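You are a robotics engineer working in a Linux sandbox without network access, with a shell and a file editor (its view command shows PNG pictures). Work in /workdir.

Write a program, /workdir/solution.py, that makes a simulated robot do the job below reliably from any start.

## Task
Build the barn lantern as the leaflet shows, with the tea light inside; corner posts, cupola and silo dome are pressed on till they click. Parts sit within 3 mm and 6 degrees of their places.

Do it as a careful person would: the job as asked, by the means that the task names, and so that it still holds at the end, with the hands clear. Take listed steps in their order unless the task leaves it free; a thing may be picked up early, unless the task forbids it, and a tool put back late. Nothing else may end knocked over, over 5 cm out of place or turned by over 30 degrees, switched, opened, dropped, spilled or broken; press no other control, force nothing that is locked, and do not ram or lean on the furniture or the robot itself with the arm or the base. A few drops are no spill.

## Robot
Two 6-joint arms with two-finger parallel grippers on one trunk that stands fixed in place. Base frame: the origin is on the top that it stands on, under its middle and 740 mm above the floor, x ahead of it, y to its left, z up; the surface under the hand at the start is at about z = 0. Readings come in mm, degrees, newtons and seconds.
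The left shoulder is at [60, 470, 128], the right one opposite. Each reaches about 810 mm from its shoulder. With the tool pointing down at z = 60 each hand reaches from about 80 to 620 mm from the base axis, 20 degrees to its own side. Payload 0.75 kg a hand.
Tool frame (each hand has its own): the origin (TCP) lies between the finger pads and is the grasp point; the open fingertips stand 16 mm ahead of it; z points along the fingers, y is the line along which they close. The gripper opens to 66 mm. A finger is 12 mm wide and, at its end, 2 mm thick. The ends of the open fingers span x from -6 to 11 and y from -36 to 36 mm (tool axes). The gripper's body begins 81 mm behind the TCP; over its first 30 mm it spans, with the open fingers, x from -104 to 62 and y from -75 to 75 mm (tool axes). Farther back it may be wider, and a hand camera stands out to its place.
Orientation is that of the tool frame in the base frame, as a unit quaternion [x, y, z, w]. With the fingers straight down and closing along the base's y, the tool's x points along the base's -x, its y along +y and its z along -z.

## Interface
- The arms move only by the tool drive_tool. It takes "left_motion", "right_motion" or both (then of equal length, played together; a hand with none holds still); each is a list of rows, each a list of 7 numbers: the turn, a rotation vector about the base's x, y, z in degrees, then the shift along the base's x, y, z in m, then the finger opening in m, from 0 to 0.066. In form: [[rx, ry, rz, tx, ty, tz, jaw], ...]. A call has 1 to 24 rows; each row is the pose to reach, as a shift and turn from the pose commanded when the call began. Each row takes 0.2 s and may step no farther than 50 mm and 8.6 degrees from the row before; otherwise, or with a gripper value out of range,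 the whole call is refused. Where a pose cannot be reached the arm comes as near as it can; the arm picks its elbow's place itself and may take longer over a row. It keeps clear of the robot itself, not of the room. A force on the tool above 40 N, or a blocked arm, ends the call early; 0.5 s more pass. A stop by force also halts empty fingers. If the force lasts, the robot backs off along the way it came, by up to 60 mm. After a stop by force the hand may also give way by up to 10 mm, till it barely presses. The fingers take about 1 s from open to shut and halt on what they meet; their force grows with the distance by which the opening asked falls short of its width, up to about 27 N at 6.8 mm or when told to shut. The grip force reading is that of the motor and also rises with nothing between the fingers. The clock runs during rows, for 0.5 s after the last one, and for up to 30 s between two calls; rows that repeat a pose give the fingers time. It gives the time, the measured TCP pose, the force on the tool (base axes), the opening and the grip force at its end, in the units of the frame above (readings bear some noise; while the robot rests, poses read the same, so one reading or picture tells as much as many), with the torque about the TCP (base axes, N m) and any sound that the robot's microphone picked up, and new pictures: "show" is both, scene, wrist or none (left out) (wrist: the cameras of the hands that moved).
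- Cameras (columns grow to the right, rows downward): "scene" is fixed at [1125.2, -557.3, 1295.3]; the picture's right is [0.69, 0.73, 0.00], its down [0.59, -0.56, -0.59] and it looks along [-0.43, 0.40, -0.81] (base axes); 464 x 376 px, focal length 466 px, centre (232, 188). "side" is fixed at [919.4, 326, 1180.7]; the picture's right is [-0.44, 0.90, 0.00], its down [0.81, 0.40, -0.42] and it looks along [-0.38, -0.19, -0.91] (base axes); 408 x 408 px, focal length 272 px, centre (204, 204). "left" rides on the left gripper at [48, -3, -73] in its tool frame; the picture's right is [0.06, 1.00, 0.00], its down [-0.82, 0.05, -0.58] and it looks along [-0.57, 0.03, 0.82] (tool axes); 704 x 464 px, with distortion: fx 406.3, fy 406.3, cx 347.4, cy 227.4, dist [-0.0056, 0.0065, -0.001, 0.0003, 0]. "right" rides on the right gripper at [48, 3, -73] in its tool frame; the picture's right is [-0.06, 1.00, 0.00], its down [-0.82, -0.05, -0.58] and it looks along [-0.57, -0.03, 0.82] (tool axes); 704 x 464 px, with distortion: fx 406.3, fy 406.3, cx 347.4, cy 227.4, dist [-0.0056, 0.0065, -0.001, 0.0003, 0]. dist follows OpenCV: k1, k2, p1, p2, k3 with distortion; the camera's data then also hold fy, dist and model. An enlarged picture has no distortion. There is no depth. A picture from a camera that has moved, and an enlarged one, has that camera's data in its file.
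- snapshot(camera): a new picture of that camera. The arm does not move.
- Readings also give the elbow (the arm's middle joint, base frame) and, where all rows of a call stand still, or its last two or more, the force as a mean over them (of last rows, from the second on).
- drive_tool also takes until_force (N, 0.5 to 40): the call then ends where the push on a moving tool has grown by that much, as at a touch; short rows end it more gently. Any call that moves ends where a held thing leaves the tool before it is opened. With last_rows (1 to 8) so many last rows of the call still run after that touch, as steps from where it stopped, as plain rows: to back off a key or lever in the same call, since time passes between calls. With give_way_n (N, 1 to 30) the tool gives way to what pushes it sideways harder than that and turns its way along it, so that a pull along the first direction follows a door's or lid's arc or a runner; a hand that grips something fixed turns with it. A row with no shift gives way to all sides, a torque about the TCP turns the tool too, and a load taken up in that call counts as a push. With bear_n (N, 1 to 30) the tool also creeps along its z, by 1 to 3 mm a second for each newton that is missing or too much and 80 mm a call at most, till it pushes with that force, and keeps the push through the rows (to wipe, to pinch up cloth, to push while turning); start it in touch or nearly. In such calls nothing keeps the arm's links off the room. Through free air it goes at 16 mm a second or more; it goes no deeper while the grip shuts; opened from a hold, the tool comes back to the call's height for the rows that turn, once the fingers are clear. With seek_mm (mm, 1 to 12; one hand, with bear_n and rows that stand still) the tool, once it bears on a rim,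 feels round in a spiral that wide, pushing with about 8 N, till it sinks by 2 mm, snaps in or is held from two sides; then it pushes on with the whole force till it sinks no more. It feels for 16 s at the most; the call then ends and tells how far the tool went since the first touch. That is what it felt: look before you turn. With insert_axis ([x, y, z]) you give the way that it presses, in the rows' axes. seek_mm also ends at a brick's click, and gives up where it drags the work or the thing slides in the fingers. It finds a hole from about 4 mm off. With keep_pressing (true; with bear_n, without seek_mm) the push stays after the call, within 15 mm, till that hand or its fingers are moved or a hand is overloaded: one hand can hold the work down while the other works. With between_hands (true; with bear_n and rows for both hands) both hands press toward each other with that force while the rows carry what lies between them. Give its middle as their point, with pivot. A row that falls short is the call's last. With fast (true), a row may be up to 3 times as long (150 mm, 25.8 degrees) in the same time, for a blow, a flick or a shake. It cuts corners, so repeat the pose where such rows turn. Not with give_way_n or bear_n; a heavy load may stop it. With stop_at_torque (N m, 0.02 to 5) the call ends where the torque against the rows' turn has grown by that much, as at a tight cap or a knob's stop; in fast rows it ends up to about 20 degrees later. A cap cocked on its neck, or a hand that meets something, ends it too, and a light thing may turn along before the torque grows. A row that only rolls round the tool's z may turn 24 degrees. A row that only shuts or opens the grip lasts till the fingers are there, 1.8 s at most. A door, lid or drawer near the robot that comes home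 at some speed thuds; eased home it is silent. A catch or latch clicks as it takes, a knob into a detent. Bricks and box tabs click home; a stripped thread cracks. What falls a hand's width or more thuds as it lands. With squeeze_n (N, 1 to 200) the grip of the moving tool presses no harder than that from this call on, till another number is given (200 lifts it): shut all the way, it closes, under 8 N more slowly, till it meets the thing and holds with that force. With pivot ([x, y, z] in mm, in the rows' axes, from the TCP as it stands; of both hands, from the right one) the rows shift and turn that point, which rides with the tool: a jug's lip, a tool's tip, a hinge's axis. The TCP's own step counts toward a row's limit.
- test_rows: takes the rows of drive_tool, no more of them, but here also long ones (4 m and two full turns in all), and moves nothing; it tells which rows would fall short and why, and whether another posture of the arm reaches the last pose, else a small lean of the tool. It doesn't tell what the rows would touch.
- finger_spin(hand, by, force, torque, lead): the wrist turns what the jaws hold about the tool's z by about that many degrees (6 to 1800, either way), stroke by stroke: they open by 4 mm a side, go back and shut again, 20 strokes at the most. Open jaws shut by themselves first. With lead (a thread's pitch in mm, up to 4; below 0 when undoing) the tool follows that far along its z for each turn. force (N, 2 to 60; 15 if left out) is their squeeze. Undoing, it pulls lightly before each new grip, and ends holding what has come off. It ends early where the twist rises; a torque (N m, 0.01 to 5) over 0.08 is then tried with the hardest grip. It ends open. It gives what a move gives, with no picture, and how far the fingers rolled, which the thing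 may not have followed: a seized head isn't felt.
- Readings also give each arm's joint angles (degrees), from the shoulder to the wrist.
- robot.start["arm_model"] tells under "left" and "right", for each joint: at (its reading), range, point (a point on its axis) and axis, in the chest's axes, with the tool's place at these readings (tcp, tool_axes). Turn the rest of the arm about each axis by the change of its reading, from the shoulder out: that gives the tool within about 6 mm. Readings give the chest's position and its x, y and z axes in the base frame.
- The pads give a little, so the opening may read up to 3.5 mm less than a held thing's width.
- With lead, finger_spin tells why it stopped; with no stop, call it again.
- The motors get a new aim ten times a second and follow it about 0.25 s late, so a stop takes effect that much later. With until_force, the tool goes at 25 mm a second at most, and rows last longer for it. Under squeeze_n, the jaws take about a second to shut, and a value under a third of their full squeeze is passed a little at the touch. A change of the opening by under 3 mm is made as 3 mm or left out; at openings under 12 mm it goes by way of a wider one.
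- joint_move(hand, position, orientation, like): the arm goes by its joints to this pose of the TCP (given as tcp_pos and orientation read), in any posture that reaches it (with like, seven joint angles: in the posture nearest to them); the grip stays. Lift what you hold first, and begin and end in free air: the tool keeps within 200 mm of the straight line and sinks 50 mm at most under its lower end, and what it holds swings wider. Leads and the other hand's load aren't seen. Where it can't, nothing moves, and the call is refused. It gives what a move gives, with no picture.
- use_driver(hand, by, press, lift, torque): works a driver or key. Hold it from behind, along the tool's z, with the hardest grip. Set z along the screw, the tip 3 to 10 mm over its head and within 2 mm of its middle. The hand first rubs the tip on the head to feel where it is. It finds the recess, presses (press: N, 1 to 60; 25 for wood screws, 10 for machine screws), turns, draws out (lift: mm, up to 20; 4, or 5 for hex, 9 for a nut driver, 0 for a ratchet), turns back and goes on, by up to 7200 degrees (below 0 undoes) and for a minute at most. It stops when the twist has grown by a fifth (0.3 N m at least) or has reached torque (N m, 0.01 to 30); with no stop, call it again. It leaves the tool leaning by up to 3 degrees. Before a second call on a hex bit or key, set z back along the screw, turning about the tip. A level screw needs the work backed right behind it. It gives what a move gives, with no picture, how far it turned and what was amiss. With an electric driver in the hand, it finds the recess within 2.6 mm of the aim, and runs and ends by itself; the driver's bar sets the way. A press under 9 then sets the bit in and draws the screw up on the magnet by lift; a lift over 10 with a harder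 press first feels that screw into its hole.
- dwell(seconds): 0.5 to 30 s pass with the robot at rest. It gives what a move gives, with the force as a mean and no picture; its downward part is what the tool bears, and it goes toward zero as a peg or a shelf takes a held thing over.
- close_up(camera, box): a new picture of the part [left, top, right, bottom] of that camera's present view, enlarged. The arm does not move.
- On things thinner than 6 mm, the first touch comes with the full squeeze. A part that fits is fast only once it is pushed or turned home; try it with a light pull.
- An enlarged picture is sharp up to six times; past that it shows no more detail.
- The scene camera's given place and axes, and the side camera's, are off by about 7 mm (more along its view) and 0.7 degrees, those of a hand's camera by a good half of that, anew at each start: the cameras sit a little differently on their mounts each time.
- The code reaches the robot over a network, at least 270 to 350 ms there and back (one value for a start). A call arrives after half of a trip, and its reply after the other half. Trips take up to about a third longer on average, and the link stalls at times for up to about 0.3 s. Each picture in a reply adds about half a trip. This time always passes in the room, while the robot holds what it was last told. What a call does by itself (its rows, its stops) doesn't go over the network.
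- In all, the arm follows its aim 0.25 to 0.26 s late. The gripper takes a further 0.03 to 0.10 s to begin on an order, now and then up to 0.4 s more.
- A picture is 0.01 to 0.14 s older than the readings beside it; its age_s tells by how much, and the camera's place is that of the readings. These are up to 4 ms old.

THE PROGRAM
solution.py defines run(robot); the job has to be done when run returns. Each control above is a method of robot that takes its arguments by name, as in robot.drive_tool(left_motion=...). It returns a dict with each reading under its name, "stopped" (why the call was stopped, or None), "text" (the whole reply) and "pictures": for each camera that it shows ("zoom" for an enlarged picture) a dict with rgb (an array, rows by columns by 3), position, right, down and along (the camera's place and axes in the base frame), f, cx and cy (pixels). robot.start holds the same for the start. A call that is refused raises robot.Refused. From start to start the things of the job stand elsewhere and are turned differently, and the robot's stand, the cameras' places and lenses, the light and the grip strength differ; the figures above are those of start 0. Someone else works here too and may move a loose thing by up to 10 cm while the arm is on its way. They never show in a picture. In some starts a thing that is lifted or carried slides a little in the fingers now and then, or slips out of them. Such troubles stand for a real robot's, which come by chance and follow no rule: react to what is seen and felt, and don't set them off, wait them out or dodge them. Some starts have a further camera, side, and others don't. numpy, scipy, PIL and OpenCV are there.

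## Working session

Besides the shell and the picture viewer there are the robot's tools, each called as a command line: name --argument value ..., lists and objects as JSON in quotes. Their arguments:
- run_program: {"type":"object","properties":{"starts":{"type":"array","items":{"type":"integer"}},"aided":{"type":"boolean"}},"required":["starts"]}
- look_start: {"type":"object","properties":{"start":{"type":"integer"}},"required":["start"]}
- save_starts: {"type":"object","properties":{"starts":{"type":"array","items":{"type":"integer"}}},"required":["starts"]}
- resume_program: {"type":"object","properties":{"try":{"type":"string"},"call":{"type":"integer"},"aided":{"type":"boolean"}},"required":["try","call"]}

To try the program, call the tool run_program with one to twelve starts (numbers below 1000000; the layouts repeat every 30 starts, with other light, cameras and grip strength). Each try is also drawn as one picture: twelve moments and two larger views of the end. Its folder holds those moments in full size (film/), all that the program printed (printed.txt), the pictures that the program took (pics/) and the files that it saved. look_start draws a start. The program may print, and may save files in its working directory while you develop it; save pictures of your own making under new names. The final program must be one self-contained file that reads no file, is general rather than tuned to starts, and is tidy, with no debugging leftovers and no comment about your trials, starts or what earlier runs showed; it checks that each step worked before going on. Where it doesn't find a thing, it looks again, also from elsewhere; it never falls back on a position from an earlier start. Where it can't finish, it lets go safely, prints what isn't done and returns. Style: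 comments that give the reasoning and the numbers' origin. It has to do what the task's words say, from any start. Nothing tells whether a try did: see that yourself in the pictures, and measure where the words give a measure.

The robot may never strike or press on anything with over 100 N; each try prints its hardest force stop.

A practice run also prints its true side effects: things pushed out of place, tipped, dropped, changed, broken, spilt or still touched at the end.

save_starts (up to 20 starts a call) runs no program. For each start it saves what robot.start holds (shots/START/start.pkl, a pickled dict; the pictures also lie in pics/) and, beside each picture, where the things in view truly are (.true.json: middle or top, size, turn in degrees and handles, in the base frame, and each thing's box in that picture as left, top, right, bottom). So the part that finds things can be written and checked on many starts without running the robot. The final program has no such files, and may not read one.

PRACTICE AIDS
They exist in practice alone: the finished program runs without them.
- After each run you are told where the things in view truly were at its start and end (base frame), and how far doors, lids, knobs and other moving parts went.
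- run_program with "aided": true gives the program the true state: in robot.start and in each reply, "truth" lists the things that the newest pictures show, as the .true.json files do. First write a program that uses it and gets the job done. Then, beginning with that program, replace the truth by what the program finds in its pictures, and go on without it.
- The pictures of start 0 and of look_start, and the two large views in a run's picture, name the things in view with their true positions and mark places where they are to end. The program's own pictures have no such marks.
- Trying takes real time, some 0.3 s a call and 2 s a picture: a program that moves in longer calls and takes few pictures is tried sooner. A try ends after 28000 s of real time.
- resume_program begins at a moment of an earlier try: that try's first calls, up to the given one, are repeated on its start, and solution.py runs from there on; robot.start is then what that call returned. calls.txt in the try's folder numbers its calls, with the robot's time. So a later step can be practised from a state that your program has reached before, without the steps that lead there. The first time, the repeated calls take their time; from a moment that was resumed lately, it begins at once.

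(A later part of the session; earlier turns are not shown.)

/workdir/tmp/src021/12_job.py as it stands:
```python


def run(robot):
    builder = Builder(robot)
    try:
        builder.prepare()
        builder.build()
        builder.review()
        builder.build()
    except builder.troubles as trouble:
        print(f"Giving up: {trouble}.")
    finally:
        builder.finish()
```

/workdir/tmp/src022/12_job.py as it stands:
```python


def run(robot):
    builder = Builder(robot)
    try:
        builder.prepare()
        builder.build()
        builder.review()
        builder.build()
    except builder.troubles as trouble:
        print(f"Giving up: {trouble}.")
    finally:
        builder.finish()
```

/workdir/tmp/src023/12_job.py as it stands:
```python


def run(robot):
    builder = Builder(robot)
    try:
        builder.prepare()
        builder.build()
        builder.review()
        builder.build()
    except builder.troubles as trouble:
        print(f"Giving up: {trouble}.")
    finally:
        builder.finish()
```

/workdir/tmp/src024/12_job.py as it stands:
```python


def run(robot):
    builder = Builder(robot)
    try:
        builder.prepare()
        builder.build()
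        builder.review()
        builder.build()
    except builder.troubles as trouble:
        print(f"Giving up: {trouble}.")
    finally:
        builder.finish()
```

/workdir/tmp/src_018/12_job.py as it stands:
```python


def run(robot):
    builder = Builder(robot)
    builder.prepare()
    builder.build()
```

run_program --starts '[168,169,171,172,173,174,177,179]' --aided false

```text
start 168: the program ran to its end; ended at 2615 s after 1411 calls; force stops 0; side effects: none; picture: runs/041_start168/film.png
truly, at the start (base frame, mm): barn yard base middle [479.0, 117.0, 7.0], turned -71.0 degrees; led tea light middle [608.0, -96.0, 27.0], turned -147.0 degrees; barn side wall middle [500.0, -79.0, 40.0], turned 96.0 degrees; barn side wall middle [475.0, 341.0, 40.0], turned 92.0 degrees; barn door wall middle [474.0, -209.0, 60.0], turned 96.0 degrees; barn rear wall middle [430.0, 466.0, 60.0], turned 92.0 degrees; barn roof middle [390.0, -111.0, 43.0], turned 96.0 degrees; fish weather vane middle [252.0, 458.0, 15.0], turned 155.0 degrees; barn silo middle [509.0, 405.0, 58.0], turned 3.0 degrees; picket fence middle [400.0, 333.0, 28.0], turned 92.0 degrees; barn corner post middle [587.0, -230.0, 45.0], turned 96.0 degrees; barn corner post middle [538.0, 504.0, 45.0], turned 92.0 degrees; barn corner post middle [581.0, -175.0, 45.0], turned 96.0 degrees; barn corner post middle [541.0, 449.0, 45.0], turned 92.0 degrees; barn cupola middle [270.0, 333.0, 14.0], turned -6.0 degrees; silo dome middle [591.0, 286.0, 18.0], turned 123.0 degrees
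truly, at the end (base frame, mm): barn yard base middle [358.0, 84.0, 7.0], turned 94.0 degrees; led tea light middle [361.0, 56.0, 24.0], turned -77.0 degrees; barn side wall middle [363.0, 14.0, 47.0], turned 4.0 degrees; barn side wall middle [357.0, 97.0, 47.0], turned 4.0 degrees; barn door wall middle [406.0, 58.0, 67.0], turned -86.0 degrees; barn rear wall middle [314.0, 52.0, 67.0], turned 94.0 degrees; barn roof middle [361.0, 55.0, 107.0], turned 94.0 degrees; fish weather vane middle [361.0, 56.0, 173.0], turned 94.0 degrees; barn silo middle [333.0, 143.0, 55.0], turned 73.0 degrees; picket fence middle [402.0, 148.0, 25.0], turned -86.0 degrees; barn corner post middle [317.0, 11.0, 42.0], turned -176.0 degrees; barn corner post middle [403.0, 101.0, 42.0], turned -86.0 degrees; barn corner post middle [409.0, 17.0, 42.0], turned -176.0 degrees; barn corner post middle [311.0, 94.0, 42.0], turned 94.0 degrees; barn cupola middle [361.0, 55.0, 152.0], turned 48.0 degrees; silo dome middle [333.0, 143.0, 109.0], turned 2.0 degrees

start 169: the program ran to its end; ended at 2688 s after 1340 calls; force stops 0; side effects: none; picture: runs/041_start169/film.png
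truly, at the start (base frame, mm): barn yard base middle [560.0, 88.0, 7.0], turned -13.0 degrees; led tea light middle [629.0, -149.0, 27.0], turned -90.0 degrees; barn side wall middle [564.0, -113.0, 40.0], turned 99.0 degrees; barn side wall middle [523.0, 279.0, 40.0], turned 96.0 degrees; barn door wall middle [545.0, -245.0, 60.0], turned 99.0 degrees; barn rear wall middle [469.0, 401.0, 60.0], turned 96.0 degrees; barn roof middle [451.0, -193.0, 43.0], turned 6.0 degrees; fish weather vane middle [356.0, 195.0, 23.0], turned -96.0 degrees; barn silo middle [409.0, 446.0, 58.0], turned 73.0 degrees; picket fence middle [449.0, 266.0, 28.0], turned 96.0 degrees; barn corner post middle [658.0, -260.0, 45.0], turned 99.0 degrees; barn corner post middle [574.0, 446.0, 45.0], turned 96.0 degrees; barn corner post middle [650.0, -205.0, 45.0], turned 99.0 degrees; barn corner post middle [580.0, 391.0, 45.0], turned 96.0 degrees; barn cupola middle [329.0, 246.0, 14.0], turned -118.0 degrees; silo dome middle [581.0, 312.0, 20.0], turned 76.0 degrees
truly, at the end (base frame, mm): barn yard base middle [437.0, 61.0, 7.0], turned 62.0 degrees; led tea light middle [424.0, 37.0, 24.0], turned 57.0 degrees; barn side wall middle [404.0, -1.0, 47.0], turned 152.0 degrees; barn side wall middle [444.0, 74.0, 47.0], turned -28.0 degrees; barn door wall middle [465.0, 15.0, 67.0], turned 62.0 degrees; barn rear wall middle [384.0, 58.0, 67.0], turned 62.0 degrees; barn roof middle [423.0, 37.0, 107.0], turned 62.0 degrees; fish weather vane middle [423.0, 38.0, 173.0], turned 62.0 degrees; barn silo middle [448.0, 126.0, 55.0], turned 120.0 degrees; picket fence middle [509.0, 92.0, 25.0], turned 62.0 degrees; barn corner post middle [445.0, -22.0, 42.0], turned -119.0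 degrees; barn corner post middle [364.0, 21.0, 42.0], turned 152.0 degrees; barn corner post middle [484.0, 52.0, 42.0], turned -118.0 degrees; barn corner post middle [403.0, 95.0, 42.0], turned 152.0 degrees; barn cupola middle [423.0, 37.0, 152.0], turned 177.0 degrees; silo dome middle [448.0, 126.0, 109.0], turned 44.0 degrees
Setback: no hand can take the tea light to its seat.
Setback: no hand can take the tea light to its seat.
Setback: no hand can take the tea light to its seat.

start 171: the program ran to its end; ended at 2064 s after 943 calls; force stops 0; side effects: none; picture: runs/041_start171/film.png
truly, at the start (base frame, mm): barn yard base middle [474.0, 69.0, 7.0], turned -91.0 degrees; led tea light middle [521.0, -301.0, 27.0], turned 108.0 degrees; barn side wall middle [508.0, -143.0, 40.0], turned 86.0 degrees; barn side wall middle [576.0, 272.0, 40.0], turned 90.0 degrees; barn door wall middle [460.0, -267.0, 60.0], turned 86.0 degrees; barn rear wall middle [536.0, 399.0, 60.0], turned 90.0 degrees; barn roof middle [389.0, -187.0, 43.0], turned -92.0 degrees; fish weather vane middle [375.0, 402.0, 15.0], turned -34.0 degrees; barn silo middle [487.0, 459.0, 58.0], turned 130.0 degrees; picket fence middle [501.0, 267.0, 28.0], turned 90.0 degrees; barn corner post middle [567.0, -307.0, 45.0], turned 86.0 degrees; barn corner post middle [646.0, 432.0, 45.0], turned 90.0 degrees; barn corner post middle [571.0, -252.0, 45.0], turned 86.0 degrees; barn corner post middle [646.0, 377.0, 45.0], turned 90.0 degrees; barn cupola middle [349.0, 326.0, 14.0], turned -154.0 degrees; silo dome middle [672.0, 244.0, 20.0], turned 142.0 degrees
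truly, at the end (base frame, mm): barn yard base middle [322.0, 556.0, 7.0], turned -1.0 degrees; led tea light middle [294.0, 557.0, 24.0], turned 42.0 degrees; barn side wall middle [507.0, -143.0, 40.0], turned 87.0 degrees; barn side wall middle [576.0, 272.0, 40.0], turned 90.0 degrees; barn door wall middle [460.0, -268.0, 60.0], turned 87.0 degrees; barn rear wall middle [536.0, 399.0, 60.0], turned 90.0 degrees; barn roof middle [389.0, -187.0, 43.0], turned -92.0 degrees; fish weather vane middle [375.0, 402.0, 15.0], turned -34.0 degrees; barn silo middle [487.0, 459.0, 58.0], turned 130.0 degrees; picket fence middle [501.0, 267.0, 28.0], turned 90.0 degrees; barn corner post middle [251.0, 512.0, 42.0], turned 179.0 degrees; barn corner post middle [337.0, 602.0, 42.0], turned -92.0 degrees; barn corner post middle [627.0, -250.0, 13.0], turned 89.0 degrees; barn corner post middle [335.0, 510.0, 42.0], turned -91.0 degrees; barn cupola middle [349.0, 326.0, 14.0], turned -154.0 degrees; silo dome middle [672.0, 244.0, 20.0], turned 142.0 degrees
Setback: the tea light has slipped out of the right hand.
Setback: the post is no longer where it was.
Setback: the base is no longer where it was.
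Setback: the base is not to be seen.
Setback: the left hand finds no free way.
Setback: the base is not to be seen.
Setback: the base is not to be seen.
Setback: the base is not to be seen.
Setback: the base is not to be seen.
Setback: the base is not to be seen.
Setback: the base is not to be seen.
Setback: the base is not to be seen.
Setback: the base is not to be seen.
Setback: the base is not to be seen.
Setback: the base is not to be seen.
Giving up: the post can't be fitted.
Not done: a post is not in its place.
Not done: a side wall is not in its place.
Not done: a side wall is not in its place.
Not done: a rear wall is not in its place.
Not done: a door wall is not in its place.
Not done: a roof is not in its place.
Not done: a cupola is not in its place.
Not done: a vane is not in its place.
Not done: a silo is not in its place.
Not done: a dome is not in its place.
Not done: a fence is not in its place.

start 172: the program ran to its end; ended at 2202 s after 1279 calls; force stops 0; side effects: none; picture: runs/041_start172/film.png
truly, at the start (base frame, mm): barn yard base middle [501.0, 27.0, 7.0], turned 167.0 degrees; led tea light middle [647.0, -119.0, 23.0], turned -140.0 degrees; barn side wall middle [545.0, -181.0, 40.0], turned 78.0 degrees; barn side wall middle [581.0, 222.0, 40.0], turned 82.0 degrees; barn door wall middle [479.0, -297.0, 60.0], turned 78.0 degrees; barn rear wall middle [559.0, 353.0, 60.0], turned 82.0 degrees; barn roof middle [406.0, -222.0, 43.0], turned -119.0 degrees; fish weather vane middle [403.0, 199.0, 23.0], turned -11.0 degrees; barn silo middle [507.0, 354.0, 58.0], turned 35.0 degrees; picket fence middle [506.0, 227.0, 28.0], turned 82.0 degrees; barn corner post middle [580.0, -352.0, 45.0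], turned 78.0 degrees; barn corner post middle [673.0, 371.0, 45.0], turned 82.0 degrees; barn corner post middle [591.0, -298.0, 45.0], turned 78.0 degrees; barn corner post middle [665.0, 316.0, 45.0], turned 82.0 degrees; barn cupola middle [409.0, 158.0, 14.0], turned -122.0 degrees; silo dome middle [649.0, 225.0, 20.0], turned 42.0 degrees
truly, at the end (base frame, mm): barn yard base middle [424.0, 44.0, 7.0], turned 63.0 degrees; led tea light middle [411.0, 18.0, 24.0], turned -123.0 degrees; barn side wall middle [392.0, -18.0, 47.0], turned -27.0 degrees; barn side wall middle [431.0, 56.0, 47.0], turned 153.0 degrees; barn door wall middle [452.0, -3.0, 67.0], turned -117.0 degrees; barn rear wall middle [370.0, 39.0, 67.0], turned -117.0 degrees; barn roof middle [412.0, 18.0, 107.0], turned -117.0 degrees; fish weather vane middle [412.0, 18.0, 173.0], turned 63.0 degrees; barn silo middle [433.0, 109.0, 55.0], turned 0.0 degrees; picket fence middle [495.0, 77.0, 25.0], turned 63.0 degrees; barn corner post middle [433.0, -40.0, 42.0], turned -27.0 degrees; barn corner post middle [351.0, 2.0, 42.0], turned 63.0 degrees; barn corner post middle [471.0, 35.0, 42.0], turned 63.0 degrees; barn corner post middle [389.0, 77.0, 42.0], turned 63.0 degrees; barn cupola middle [412.0, 18.0, 152.0], turned 154.0 degrees; silo dome middle [433.0, 109.0, 109.0], turned -28.0 degrees

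start 173: the program ran to its end; ended at 2309 s after 1259 calls; force stops 0; side effects: none; picture: runs/041_start173/film.png
truly, at the start (base frame, mm): barn yard base middle [441.0, -43.0, 7.0], turned -106.0 degrees; led tea light middle [626.0, -209.0, 23.0], turned 28.0 degrees; barn side wall middle [532.0, -270.0, 40.0], turned 78.0 degrees; barn side wall middle [557.0, 140.0, 40.0], turned 85.0 degrees; barn door wall middle [467.0, -386.0, 60.0], turned 78.0 degrees; barn rear wall middle [528.0, 270.0, 60.0], turned 85.0 degrees; barn roof middle [417.0, -266.0, 43.0], turned 78.0 degrees; fish weather vane middle [341.0, 201.0, 15.0], turned 97.0 degrees; barn silo middle [483.0, 258.0, 58.0], turned 14.0 degrees; picket fence middle [481.0, 141.0, 28.0], turned 85.0 degrees; barn corner post middle [568.0, -441.0, 45.0], turned 78.0 degrees; barn corner post middle [640.0, 293.0, 45.0], turned 85.0 degrees; barn corner post middle [579.0, -387.0, 45.0], turned 78.0 degrees; barn corner post middle [635.0, 238.0, 45.0], turned 85.0 degrees; barn cupola middle [405.0, 142.0, 22.0], turned -58.0 degrees; silo dome middle [656.0, 137.0, 20.0], turned -37.0 degrees
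truly, at the end (base frame, mm): barn yard base middle [401.0, -21.0, 7.0], turned 75.0 degrees; led tea light middle [394.0, -48.0, 24.0], turned 27.0 degrees; barn side wall middle [383.0, -88.0, 47.0], turned 165.0 degrees; barn side wall middle [404.0, -6.0, 47.0], turned 165.0 degrees; barn door wall middle [438.0, -60.0, 67.0], turned -105.0 degrees; barn rear wall middle [349.0, -36.0, 67.0], turned 75.0 degrees; barn roof middle [394.0, -48.0, 107.0], turned 75.0 degrees; fish weather vane middle [394.0, -47.0, 173.0], turned 75.0 degrees; barn silo middle [395.0, 44.0, 55.0], turned -125.0 degrees; picket fence middle [463.0, 27.0, 25.0], turned 75.0 degrees; barn corner post middle [338.0, -76.0, 42.0], turned 166.0 degrees; barn corner post middle [360.0, 5.0, 42.0], turned 75.0 degrees; barn corner post middle [427.0, -100.0, 42.0], turned 165.0 degrees; barn corner post middle [449.0, -19.0, 42.0], turned 75.0 degrees; barn cupola middle [394.0, -48.0, 152.0], turned 119.0 degrees; silo dome middle [395.0, 44.0, 109.0], turned 8.0 degrees

start 174: the program ran to its end; ended at 2632 s after 1353 calls; force stops 0; side effects: none; picture: runs/041_start174/film.png
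truly, at the start (base frame, mm): barn yard base middle [421.0, 133.0, 7.0], turned 4.0 degrees; led tea light middle [608.0, 16.0, 27.0], turned 11.0 degrees; barn side wall middle [551.0, -38.0, 40.0], turned 98.0 degrees; barn side wall middle [452.0, 371.0, 40.0], turned 104.0 degrees; barn door wall middle [530.0, -170.0, 60.0], turned 98.0 degrees; barn rear wall middle [382.0, 485.0, 60.0], turned 104.0 degrees; barn roof middle [442.0, -74.0, 43.0], turned 98.0 degrees; fish weather vane middle [266.0, 264.0, 4.0], turned -83.0 degrees; barn silo middle [280.0, 394.0, 58.0], turned 160.0 degrees; picket fence middle [380.0, 348.0, 28.0], turned 104.0 degrees; barn corner post middle [643.0, -187.0, 45.0], turned 98.0 degrees; barn corner post middle [480.0, 544.0, 45.0], turned 104.0 degrees; barn corner post middle [636.0, -132.0, 45.0], turned 98.0 degrees; barn corner post middle [494.0, 490.0, 45.0], turned 104.0 degrees; barn cupola middle [339.0, 284.0, 22.0], turned 140.0 degrees; silo dome middle [544.0, 371.0, 20.0], turned 158.0 degrees
truly, at the end (base frame, mm): barn yard base middle [402.0, 129.0, 7.0], turned 48.0 degrees; led tea light middle [383.0, 108.0, 24.0], turned -42.0 degrees; barn side wall middle [355.0, 78.0, 47.0], turned 138.0 degrees; barn side wall middle [412.0, 140.0, 47.0], turned 138.0 degrees; barn door wall middle [418.0, 78.0, 67.0], turned 48.0 degrees; barn rear wall middle [349.0, 139.0, 67.0], turned 48.0 degrees; barn roof middle [383.0, 109.0, 107.0], turned -132.0 degrees; fish weather vane middle [383.0, 109.0, 173.0], turned 49.0 degrees; barn silo middle [428.0, 190.0, 55.0], turned 40.0 degrees; picket fence middle [479.0, 143.0, 25.0], turned 48.0 degrees; barn corner post middle [390.0, 46.0, 42.0], turned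 -132.0 degrees; barn corner post middle [377.0, 170.0, 42.0], turned 48.0 degrees; barn corner post middle [446.0, 109.0, 42.0], turned -132.0 degrees; barn corner post middle [321.0, 108.0, 42.0], turned -42.0 degrees; barn cupola middle [383.0, 109.0, 152.0], turned -111.0 degrees; silo dome middle [428.0, 190.0, 109.0], turned -18.0 degrees

start 177: the program ran to its end; ended at 2195 s after 1213 calls; force stops 0; side effects: none; picture: runs/041_start177/film.png
truly, at the start (base frame, mm): barn yard base middle [432.0, 48.0, 7.0], turned 101.0 degrees; led tea light middle [538.0, -297.0, 27.0], turned 76.0 degrees; barn side wall middle [520.0, -172.0, 40.0], turned 90.0 degrees; barn side wall middle [523.0, 269.0, 40.0], turned 87.0 degrees; barn door wall middle [480.0, -299.0, 60.0], turned 90.0 degrees; barn rear wall middle [490.0, 398.0, 60.0], turned 87.0 degrees; barn roof middle [407.0, -192.0, 43.0], turned 90.0 degrees; fish weather vane middle [327.0, 269.0, 15.0], turned 63.0 degrees; barn silo middle [441.0, 381.0, 58.0], turned -174.0 degrees; picket fence middle [448.0, 268.0, 28.0], turned 87.0 degrees; barn corner post middle [590.0, -332.0, 45.0], turned 90.0 degrees; barn corner post middle [602.0, 424.0, 45.0], turned 87.0 degrees; barn corner post middle [590.0, -277.0, 45.0], turned 90.0 degrees; barn corner post middle [599.0, 369.0, 45.0], turned 87.0 degrees; barn cupola middle [370.0, 214.0, 22.0], turned 126.0 degrees; silo dome middle [622.0, 226.0, 20.0], turned -164.0 degrees
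truly, at the end (base frame, mm): barn yard base middle [370.0, 66.0, 7.0], turned 86.0 degrees; led tea light middle [369.0, 39.0, 24.0], turned 142.0 degrees; barn side wall middle [366.0, -3.0, 47.0], turned -4.0 degrees; barn side wall middle [372.0, 80.0, 47.0], turned 176.0 degrees; barn door wall middle [415.0, 35.0, 67.0], turned -94.0 degrees; barn rear wall middle [323.0, 41.0, 67.0], turned -93.0 degrees; barn roof middle [368.0, 38.0, 107.0], turned 87.0 degrees; fish weather vane middle [368.0, 38.0, 173.0], turned 87.0 degrees; barn silo middle [352.0, 130.0, 55.0], turned -167.0 degrees; picket fence middle [423.0, 125.0, 25.0], turned 86.0 degrees; barn corner post middle [320.0, -1.0, 42.0], turned 176.0 degrees; barn corner post middle [417.0, 77.0, 42.0], turned -4.0 degrees; barn corner post middle [412.0, -6.0, 42.0], turned 177.0 degrees; barn corner post middle [325.0, 83.0, 42.0], turned -4.0 degrees; barn cupola middle [368.0, 38.0, 152.0], turned 78.0 degrees; silo dome middle [352.0, 130.0, 109.0], turned -92.0 degrees
Setback: the cupola is no longer where it was.

start 179: the program ran to its end; ended at 2080 s after 1216 calls; force stops 0; side effects: none; picture: runs/041_start179/film.png
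truly, at the start (base frame, mm): barn yard base middle [463.0, -5.0, 7.0], turned 87.0 degrees; led tea light middle [626.0, -253.0, 27.0], turned 96.0 degrees; barn side wall middle [541.0, -209.0, 40.0], turned 85.0 degrees; barn side wall middle [564.0, 184.0, 40.0], turned 87.0 degrees; barn door wall middle [491.0, -333.0, 60.0], turned 85.0 degrees; barn rear wall middle [530.0, 312.0, 60.0], turned 87.0 degrees; barn roof middle [427.0, -220.0, 43.0], turned 85.0 degrees; fish weather vane middle [341.0, 265.0, 15.0], turned -6.0 degrees; barn silo middle [576.0, 355.0, 58.0], turned 84.0 degrees; picket fence middle [489.0, 182.0, 28.0], turned 87.0 degrees; barn corner post middle [598.0, -374.0, 45.0], turned 85.0 degrees; barn corner post middle [641.0, 340.0, 45.0], turned 87.0 degrees; barn corner post middle [602.0, -320.0, 45.0], turned 85.0 degrees; barn corner post middle [639.0, 285.0, 45.0], turned 87.0 degrees; barn cupola middle [360.0, 187.0, 19.0], turned -163.0 degrees; silo dome middle [652.0, 105.0, 17.0], turned 5.0 degrees
truly, at the end (base frame, mm): barn yard base middle [409.0, 17.0, 7.0], turned 88.0 degrees; led tea light middle [409.0, -11.0, 24.0], turned 128.0 degrees; barn side wall middle [407.0, -53.0, 47.0], turned -2.0 degrees; barn side wall middle [410.0, 30.0, 47.0], turned 178.0 degrees; barn door wall middle [454.0, -12.0, 67.0], turned 88.0 degrees; barn rear wall middle [362.0, -10.0, 67.0], turned 88.0 degrees; barn roof middle [409.0, -11.0, 107.0], turned -92.0 degrees; fish weather vane middle [409.0, -10.0, 173.0], turned 89.0 degrees; barn silo middle [388.0, 80.0, 55.0], turned 118.0 degrees; picket fence middle [459.0, 77.0, 25.0], turned 88.0 degrees; barn corner post middle [361.0, -52.0, 42.0], turned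 -92.0 degrees; barn corner post middle [364.0, 32.0, 42.0], turned -92.0 degrees; barn corner post middle [453.0, -54.0, 42.0], turned 178.0 degrees; barn corner post middle [456.0, 30.0, 42.0], turned -2.0 degrees; barn cupola middle [409.0, -11.0, 152.0], turned -78.0 degrees; silo dome middle [388.0, 80.0, 109.0], turned -48.0 degrees
```

View /workdir/runs/041_start171/film.png

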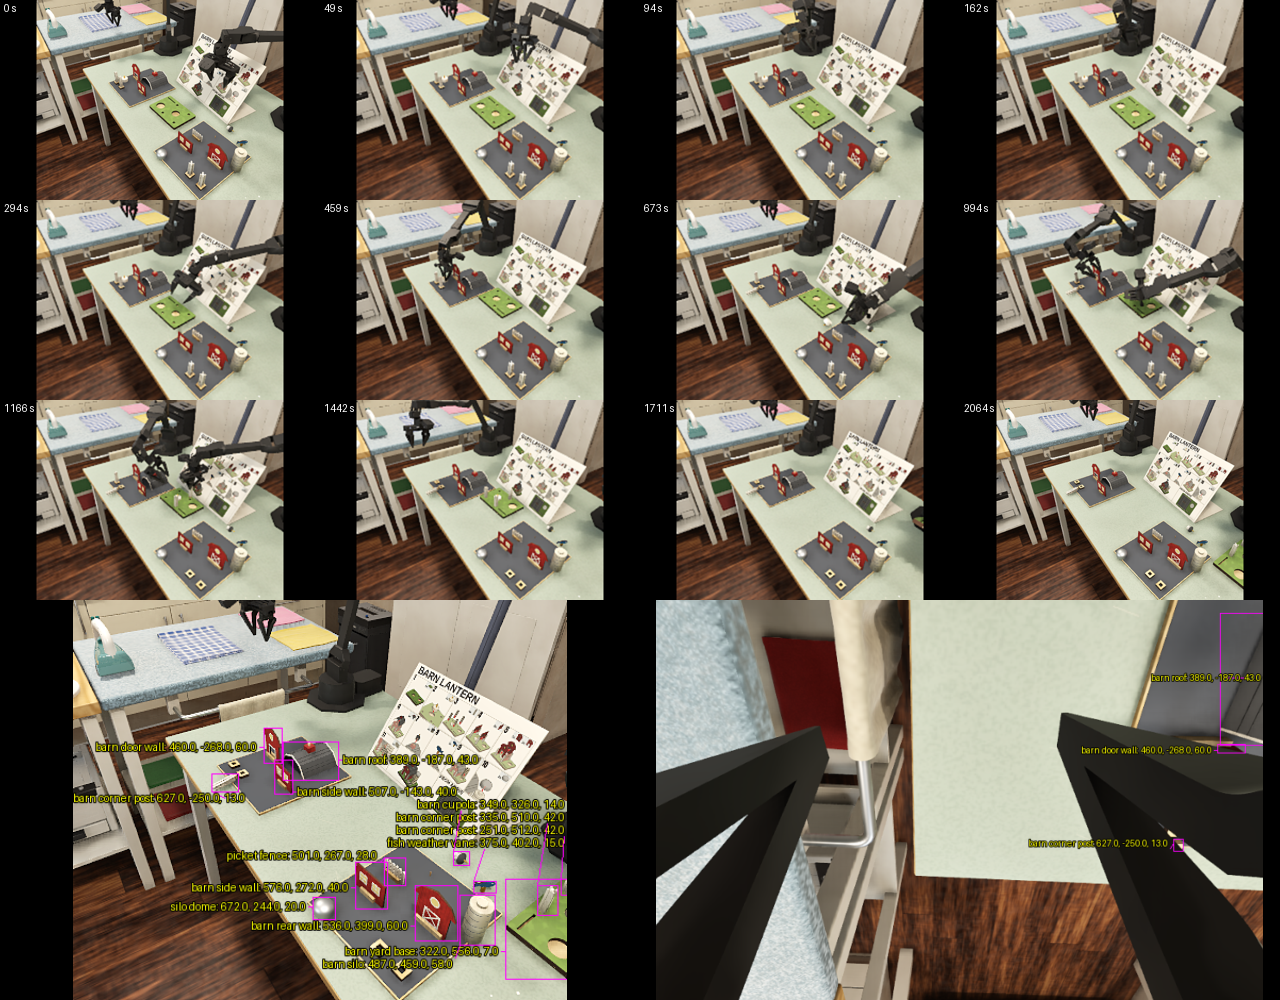

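```bash
cd /workdir; wc -l src/*.py; head -3 runs/041_start171/calls.txt | cut -c1-300; ls runs/041_start171/pics | wc -l; cat src/12_job.py
```

```text
    83 src/01_geom.py
   148 src/02_shape.py
   259 src/03_parts.py
   315 src/04_fit.py
    69 src/05_kin.py
   108 src/06_arm.py
   214 src/07_hand.py
   125 src/08_bench.py
   377 src/09_eyes.py
   324 src/10_plan.py
   288 src/11_build.py
    12 src/12_job.py
  2322 total
1 2.8 s drive_tool
2 3.8 s joint_move
3 8.1 s drive_tool
798


def run(robot):
    builder = Builder(robot)
    try:
        builder.build()
        builder.review()
        builder.build()
    except builder.troubles as trouble:
        print(f"Giving up: {trouble}.")
    finally:
        builder.finish()
```

```bash
cd /workdir && cat src/11_build.py
```

```text
# ----------------------------------------------------------------------------
# Building: one hand carries a part, and the other one watches it from the side
# ----------------------------------------------------------------------------

class Builder:
    def __init__(self, robot):
        self.bench = Bench(robot)
        self.eyes = Eyes(robot, self.bench)
        self.troubles = Setback, robot.Refused
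        self.base_to_move = True

    def aim_at(self, hand, part):
        """Makes sure that a part is still there. Returns its pose for this hand, off as that is in this posture."""
        views = self.eyes.look_at(hand, [part])
        if not self.eyes.take_aim(views, part):
            part.chain()[-1].doubted = True
            raise Setback(f"the {part.name} is no longer where it was")
        if self.eyes.watch(views[:1]):
            raise Setback(f"something near the {part.name} has been moved")
        return hand.tool @ inv(views[0].camera.parent.world) @ part.world

    def approach(self, hand, part, grasp, short=0.0):
        """Brings the fingers to a pose on the part, or so many mm short of it. Returns the tool's pose for it."""
        hand.other.park()
        hand.fingers(grasp.opening)
        with hand.trying(part.world @ grasp.tool):
            hand.travel(hand.solve(part.world @ grasp.tool @ shift(0, 0, -APPROACH))[0])
        for back, within in (20, 2), (short, 0.8):
            T = self.aim_at(hand, part) @ grasp.tool
            with hand.trying(T):
                hand.straight(T @ shift(0, 0, -back), 4)
                if not hand.settle(T @ shift(0, 0, -back), within=within):
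                    raise Setback(f"something keeps the fingers from the {part.name}")
        return T

    def pick(self, hand, part, grasp):
        """Pinches a part. The gap reads up to a fifth less than its width, as the pads and the fingers give."""
        T = self.approach(hand, part, grasp)
        hand.fingers(0)
        if np.linalg.norm((apply(inv(T) @ hand.tool, PAD) - PAD)[::2]) > 3:  # a sticking joint has given way meanwhile
            hand.fingers(grasp.opening)
            hand.settle(T)
            hand.fingers(0)
        if not max(0.78 * grasp.width - 3, 1.5) < hand.gap < grasp.width + 2:
            gap, part.doubted = hand.gap, True
            self.let_go(hand, grasp.opening)
            raise Setback(f"the fingers have shut to {gap:.0f} mm, which isn't the {part.name}")
        hand.load, part.parent, part.local = part, hand.frame, inv(grasp.tool)

    def let_go(self, hand, opening):
        hand.straight(shift(0, 0, -1) @ hand.tool)  # it stays down but ends its push, or it would jump
        if hand.load:
            hand.drop_load()
        hand.fingers(opening)
        hand.straight(hand.tool @ shift(0, 0, -APPROACH), 5)

    def tool_for(self, plan, height):
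        """The tool's pose that holds the part so high above its seat."""
        T = shift(0, 0, height) @ plan.seat.world @ plan.spin @ inv(plan.part.local)
        if plan.hand.solve(T)[1] < -10:
            raise Setback(f"the seat of the {plan.part.name} has got out of reach")
        return T

    def line_up(self, plan):
        """Holds the part above its seat, and measures it there from three sides."""
        hand, part, seat = plan.hand, plan.part, plan.seat
        for _ in range(3):
            hand.straight(self.tool_for(plan, seat.entry + HOVER), 5)
            before = apply(part.world, part.shape.corners)
            views = self.eyes.close_looks(hand.other, [part, seat]) or [self.eyes.overview(part.middle, 100)]
            if not self.eyes.gauge(views + self.eyes.look_at(hand, [part, seat]), part, seat):
                raise Setback(f"the {part.name} is not to be seen in the fingers")
            if np.abs(apply(part.world, part.shape.corners) - before).max() < 7:
                break

    def glance(self, part, seat):
        """Measures a part against its seat with both hands' cameras, from where they are."""
        views = [view for hand in self.bench.hands for view in self.eyes.look_at(hand, [part, seat])]
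        return self.eyes.gauge(views, part, seat)

    def insert(self, plan):
        """Tries the mouth of the seat lightly until the part goes in, and leads it down. Tells whether it is in."""
        hand, part, seat = plan.hand, plan.part, plan.seat
        self.bench.clicked = False
        # An error may repeat itself, so later tries aim aside, by about as much as a seat's mouth forgives.
        for aside in (0, 0), (0, 0), (1.5, 0), (-1.5, 0), (0, 1.5), (0, -1.5):
            hand.straight(self.tool_for(plan, seat.entry + 4), 3)
            self.glance(part, seat)
            foot, home = part.local[:3, 3], pose(seat.world[:3, :2] @ aside) @ self.tool_for(plan, 0)
            hand.settle(shift(0, 0, seat.entry + 3) @ home, foot, 0.7)
            height = hand.sink(home, foot, (0, 0, 1, 2), seat.entry - 4)
            # The fence's slot has 0.4 mm of play and no chamfer, so the fence is rubbed across it.
            for across in (1.2, 2.5, 0, -1.2, -2.5, 0) if part.name == "fence" else ():
                if seat.entry - 3.5 < height < seat.entry + 3:
                    height = hand.sink(pose(across * seat.world[:3, 1]) @ home, foot, (2,), seat.entry - 4)
            if height < seat.entry - 3.5:
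                pushes = (0, 1) if not seat.parent else (1, 3) if part.kind.clicks else (1, 3, 5, 7)
                height = hand.sink(home, foot, pushes)
                self.glance(part, seat)  # it may have slid in the fingers, and then sits deeper than it feels
                grounded = separation(hand.bodies()[:2], [self.bench.base]) < 1  # then it slips in when it is let go
                return self.bench.clicked or grounded or min(height, part.middle[2] - seat.middle[2]) < 3
        return False

    def place(self, plan):
        """Takes the held part to its seat or to a spot on the way, sets it in and lets go."""
        hand, part, seat = plan.hand, plan.part, plan.seat
        with hand.trying(seat.world @ plan.spin @ plan.grasp.tool):
            hand.travel(hand.solve(self.tool_for(plan, seat.entry + HOVER))[0])
            for _ in range(3):
                self.line_up(plan)
                if self.insert(plan):
                    break
            else:
                raise Setback(f"the {part.name} doesn't go into its seat")
        if seat.parent and part.kind.clicks:  # from about 20 N on, it would slide through the fingers
            hand.sink(self.tool_for(plan, 0), part.local[:3, 3], (6, 9, 12, 15), -1.5)
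        self.let_go(hand, plan.release)
        if seat in self.bench.seats:
            slid = max(seat.middle[2] - part.middle[2], 0)  # any deeper than its seat, the fingers went without it
            part.put(shift(0, 0, slid) @ part.world)
            seat.clicked = self.bench.clicked and bool(part.kind.clicks)
            self.confirm(hand, part, seat)

    def confirm(self, hand, part, seat, glance=True):
        """Makes sure that a part sits in its seat; where a glance leaves doubt, by looks from elsewhere."""
        inspected = lambda looker: self.eyes.gauge(self.eyes.inspect(looker, [seat]), part, seat) and seat.holds(part)
        if not (seat.clicked or (glance and self.glance(part, seat) and seat.holds(part))
                or inspected(hand) or inspected(hand.other)):
            raise Setback(f"the {part.name} doesn't sit in its place")
        seat.fill(part)

    def press_home(self, seat):
        """Presses a seated part with the fingertips, ever harder, till it clicks."""
        hand, grasp = best_press(self.bench, seat.part)
        T = self.approach(hand, seat.part, grasp, short=3)
        self.bench.clicked = False
        seat.presses += 1
        with contextlib.suppress(Setback):  # the robot's own stop at 40 N ends the hardest press
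            hand.sink(T, PAD, [0, *range(2, 33 if seat.presses == 1 else 42, 3)], -6)
        self.let_go(hand, grasp.opening)
        seat.clicked, part = self.bench.clicked, seat.part
        seat.clear()
        self.confirm(hand, part, seat)
        # A click may go unheard. Before it, a part stands 1.2 to 1.5 mm proud.
        seat.clicked |= (seat.local - seat.home)[2, 3] < 0.5

    def carry_out(self, plan):
        """Takes a part to its seat. If that fails twice, the part is put back where it was."""
        hand, part, grasp = plan.hand, plan.part, plan.grasp
        back = Plan(0, hand, part, Seat(part.name, None, part.world, entry=12), grasp, np.eye(4), grasp.opening)
        on_base = self.bench.ground(part.middle[None])[0] == YARD
        self.pick(hand, part, grasp)
        raised = shift(0, 0, max(LIFT, on_base * (part.kind.entry + HOVER))) @ hand.tool
        for attempt, aim in enumerate((plan, plan, back)):
            try:
                if attempt == 0:
                    hand.straight(raised, 4)
                elif attempt == 1:
                    self.bench.park()
                    self.eyes.check_base(hand.other)
                return self.place(aim)
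            except self.troubles as trouble:
                if not hand.load or aim is back:
                    raise
                print(f"Setback: {trouble}.")

    def set_down(self, hand):
        """Lowers what a hand still holds until it rests on something, and lets go."""
        part, self.bench.clicked = hand.load, False
        with contextlib.suppress(*self.troubles):
            hand.sink(shift(0, 0, -apply(part.world, part.shape.cloud)[:, 2].min()) @ hand.tool, PAD, (0, 1, 2))
        part.doubted = True
        self.let_go(hand, hand.gap + 16)

    def move_base(self):
        """Shifts and turns the base to where the hands reach the seats that are left."""
        base, self.base_to_move = self.bench.base, True
        moves, again = base_moves(self.bench)
        for hand, grasp, path in moves:
            self.eyes.check_base(hand)
            if np.abs(apply(base.world - path[0], base.shape.corners)[:, :2]).max() > 25:  # over a step of the GRID
                raise Setback("the base is no longer where it was")
            self.pick(hand, base, grasp)
            lift = path[0, 2, 3]
            hand.straight(shift(0, 0, lift) @ hand.tool, 4)
            marks = [hand.q] + [hand.solve(T @ inv(base.local))[0] for T in path[1:]]
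            hand.follow([q for a, b in zip(marks, marks[1:]) for q in np.linspace(a, b, 5)[1:]])
            hand.straight(shift(0, 0, -lift) @ path[-1] @ inv(base.local), 4)
            self.let_go(hand, grasp.opening)
            self.eyes.check_base(hand)
        self.base_to_move = again

    def look_round(self, seats):
        """Brings the picture of the bench up to date, after a setback or in case somebody has moved a thing."""
        bench, eyes = self.bench, self.eyes
        if not eyes.ready:
            eyes.take_stock()
        for hand in bench.hands:
            if hand.load:
                self.set_down(hand)
        if bench.base.doubted:
            eyes.check_base(bench.free_hand(bench.base.middle))
        eyes.watch([eyes.check_tray(tray) for tray in bench.trays.values()])
        for part in bench.loose():
            if part.doubted or (not part.known and part.name in [seat.name for seat in seats]):
                eyes.seek(part)

    def bring_to_hand(self, plan):
        """Sets the part down elsewhere for as long as that eases its way to the seat. Returns the plan for that way."""
        bench, part, goal = self.bench, plan.part, plan.seat
        for stop in range(4):
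            if not self.eyes.check_part(bench.free_hand(part.middle) if plan.cost > AWKWARD else plan.hand, part):
                raise Setback(f"the {part.name} is no longer where it was")
            seat = first_seat(bench, part, goal)
            plan = best_plan(bench, part, part.world, seat)
            ways = detours(bench, part, seat) if plan.cost > AWKWARD and stop < 3 else []
            if not ways or cheapest(ways).cost > plan.cost - 0.7 - stop:  # each further stop has to gain more
                return plan
            self.carry_out(cheapest(ways))

    def make_room(self):
        """Moves the base to a good stance, and then takes away the parts that the lantern would hem in there."""
        bench = self.bench
        self.move_base()
        for seat in bench.seats:
            for part in bench.loose(seat.name):
                if part.known and part.kind.stands and hemmed_in(bench, part, seat):
                    self.bring_to_hand(best_plan(bench, part, part.world, seat))

    def fill_one(self, seats):
        """Does the next piece of work on one of these seats."""
        bench = self.bench
        for seat in seats:
            if seat.part:
                return self.press_home(seat)
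            for part in bench.loose(seat.name):
                if part.known and seat.holds(part):  # it has fallen into place
                    return self.confirm(bench.free_hand(seat.middle), part, seat, glance=False)
        plan = next_plan(bench, seats)
        if self.base_to_move or (plan.cost > AWKWARD and not plan.part.kind.stands):
            self.make_room()
            plan = next_plan(bench, seats)
        plan = self.bring_to_hand(plan)
        if plan.cost >= HOPELESS:
            bench.daring = min(bench.daring + 1.5, 9)  # the hand's shapes are generous, and all things give a little
            raise Setback(f"no hand can take the {plan.part.name} to its seat")
        self.carry_out(plan)
        bench.daring = 0.0

    def build(self):
        """Works through the leaflet, and gives up where twelve tries in a row bring no seat nearer."""
        tries = collections.Counter()
        while seats := self.bench.next_seats():
            tries[tuple(seats)] += 1
            if tries[tuple(seats)] > 12:
                raise Setback(f"the {seats[0].name} can't be fitted")
            try:
                self.look_round(seats)
                self.fill_one(seats)
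            except self.troubles as trouble:
                print(f"Setback: {trouble}.")
                with contextlib.suppress(*self.troubles):
                    if not any(hand.load for hand in self.bench.hands):
                        self.bench.park()

    def review(self):
        """The vane turns at a touch and the fence only stands in its slot, so these are looked at once more."""
        for seat in self.bench.seats:
            if seat.name in ("vane", "fence"):
                part = seat.part
                seat.clear()
                with contextlib.suppress(*self.troubles):  # its seat then stays open for another round
                    self.confirm(self.bench.free_hand(seat.middle), part, seat, glance=False)

    def finish(self):
        """Lets go, takes the hands clear and tells what is not done."""
        for hand in self.bench.hands:
            with contextlib.suppress(*self.troubles):
                if hand.load:
                    self.set_down(hand)
                hand.park()
        for seat in self.bench.seats:
            if not seat.part:
                print(f"Not done: a {seat.name} is not in its place.")
            elif seat.kind.clicks and not seat.clicked:
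                print(f"Perhaps not done: a {seat.name} is in its place, but no click was heard from it.")
```

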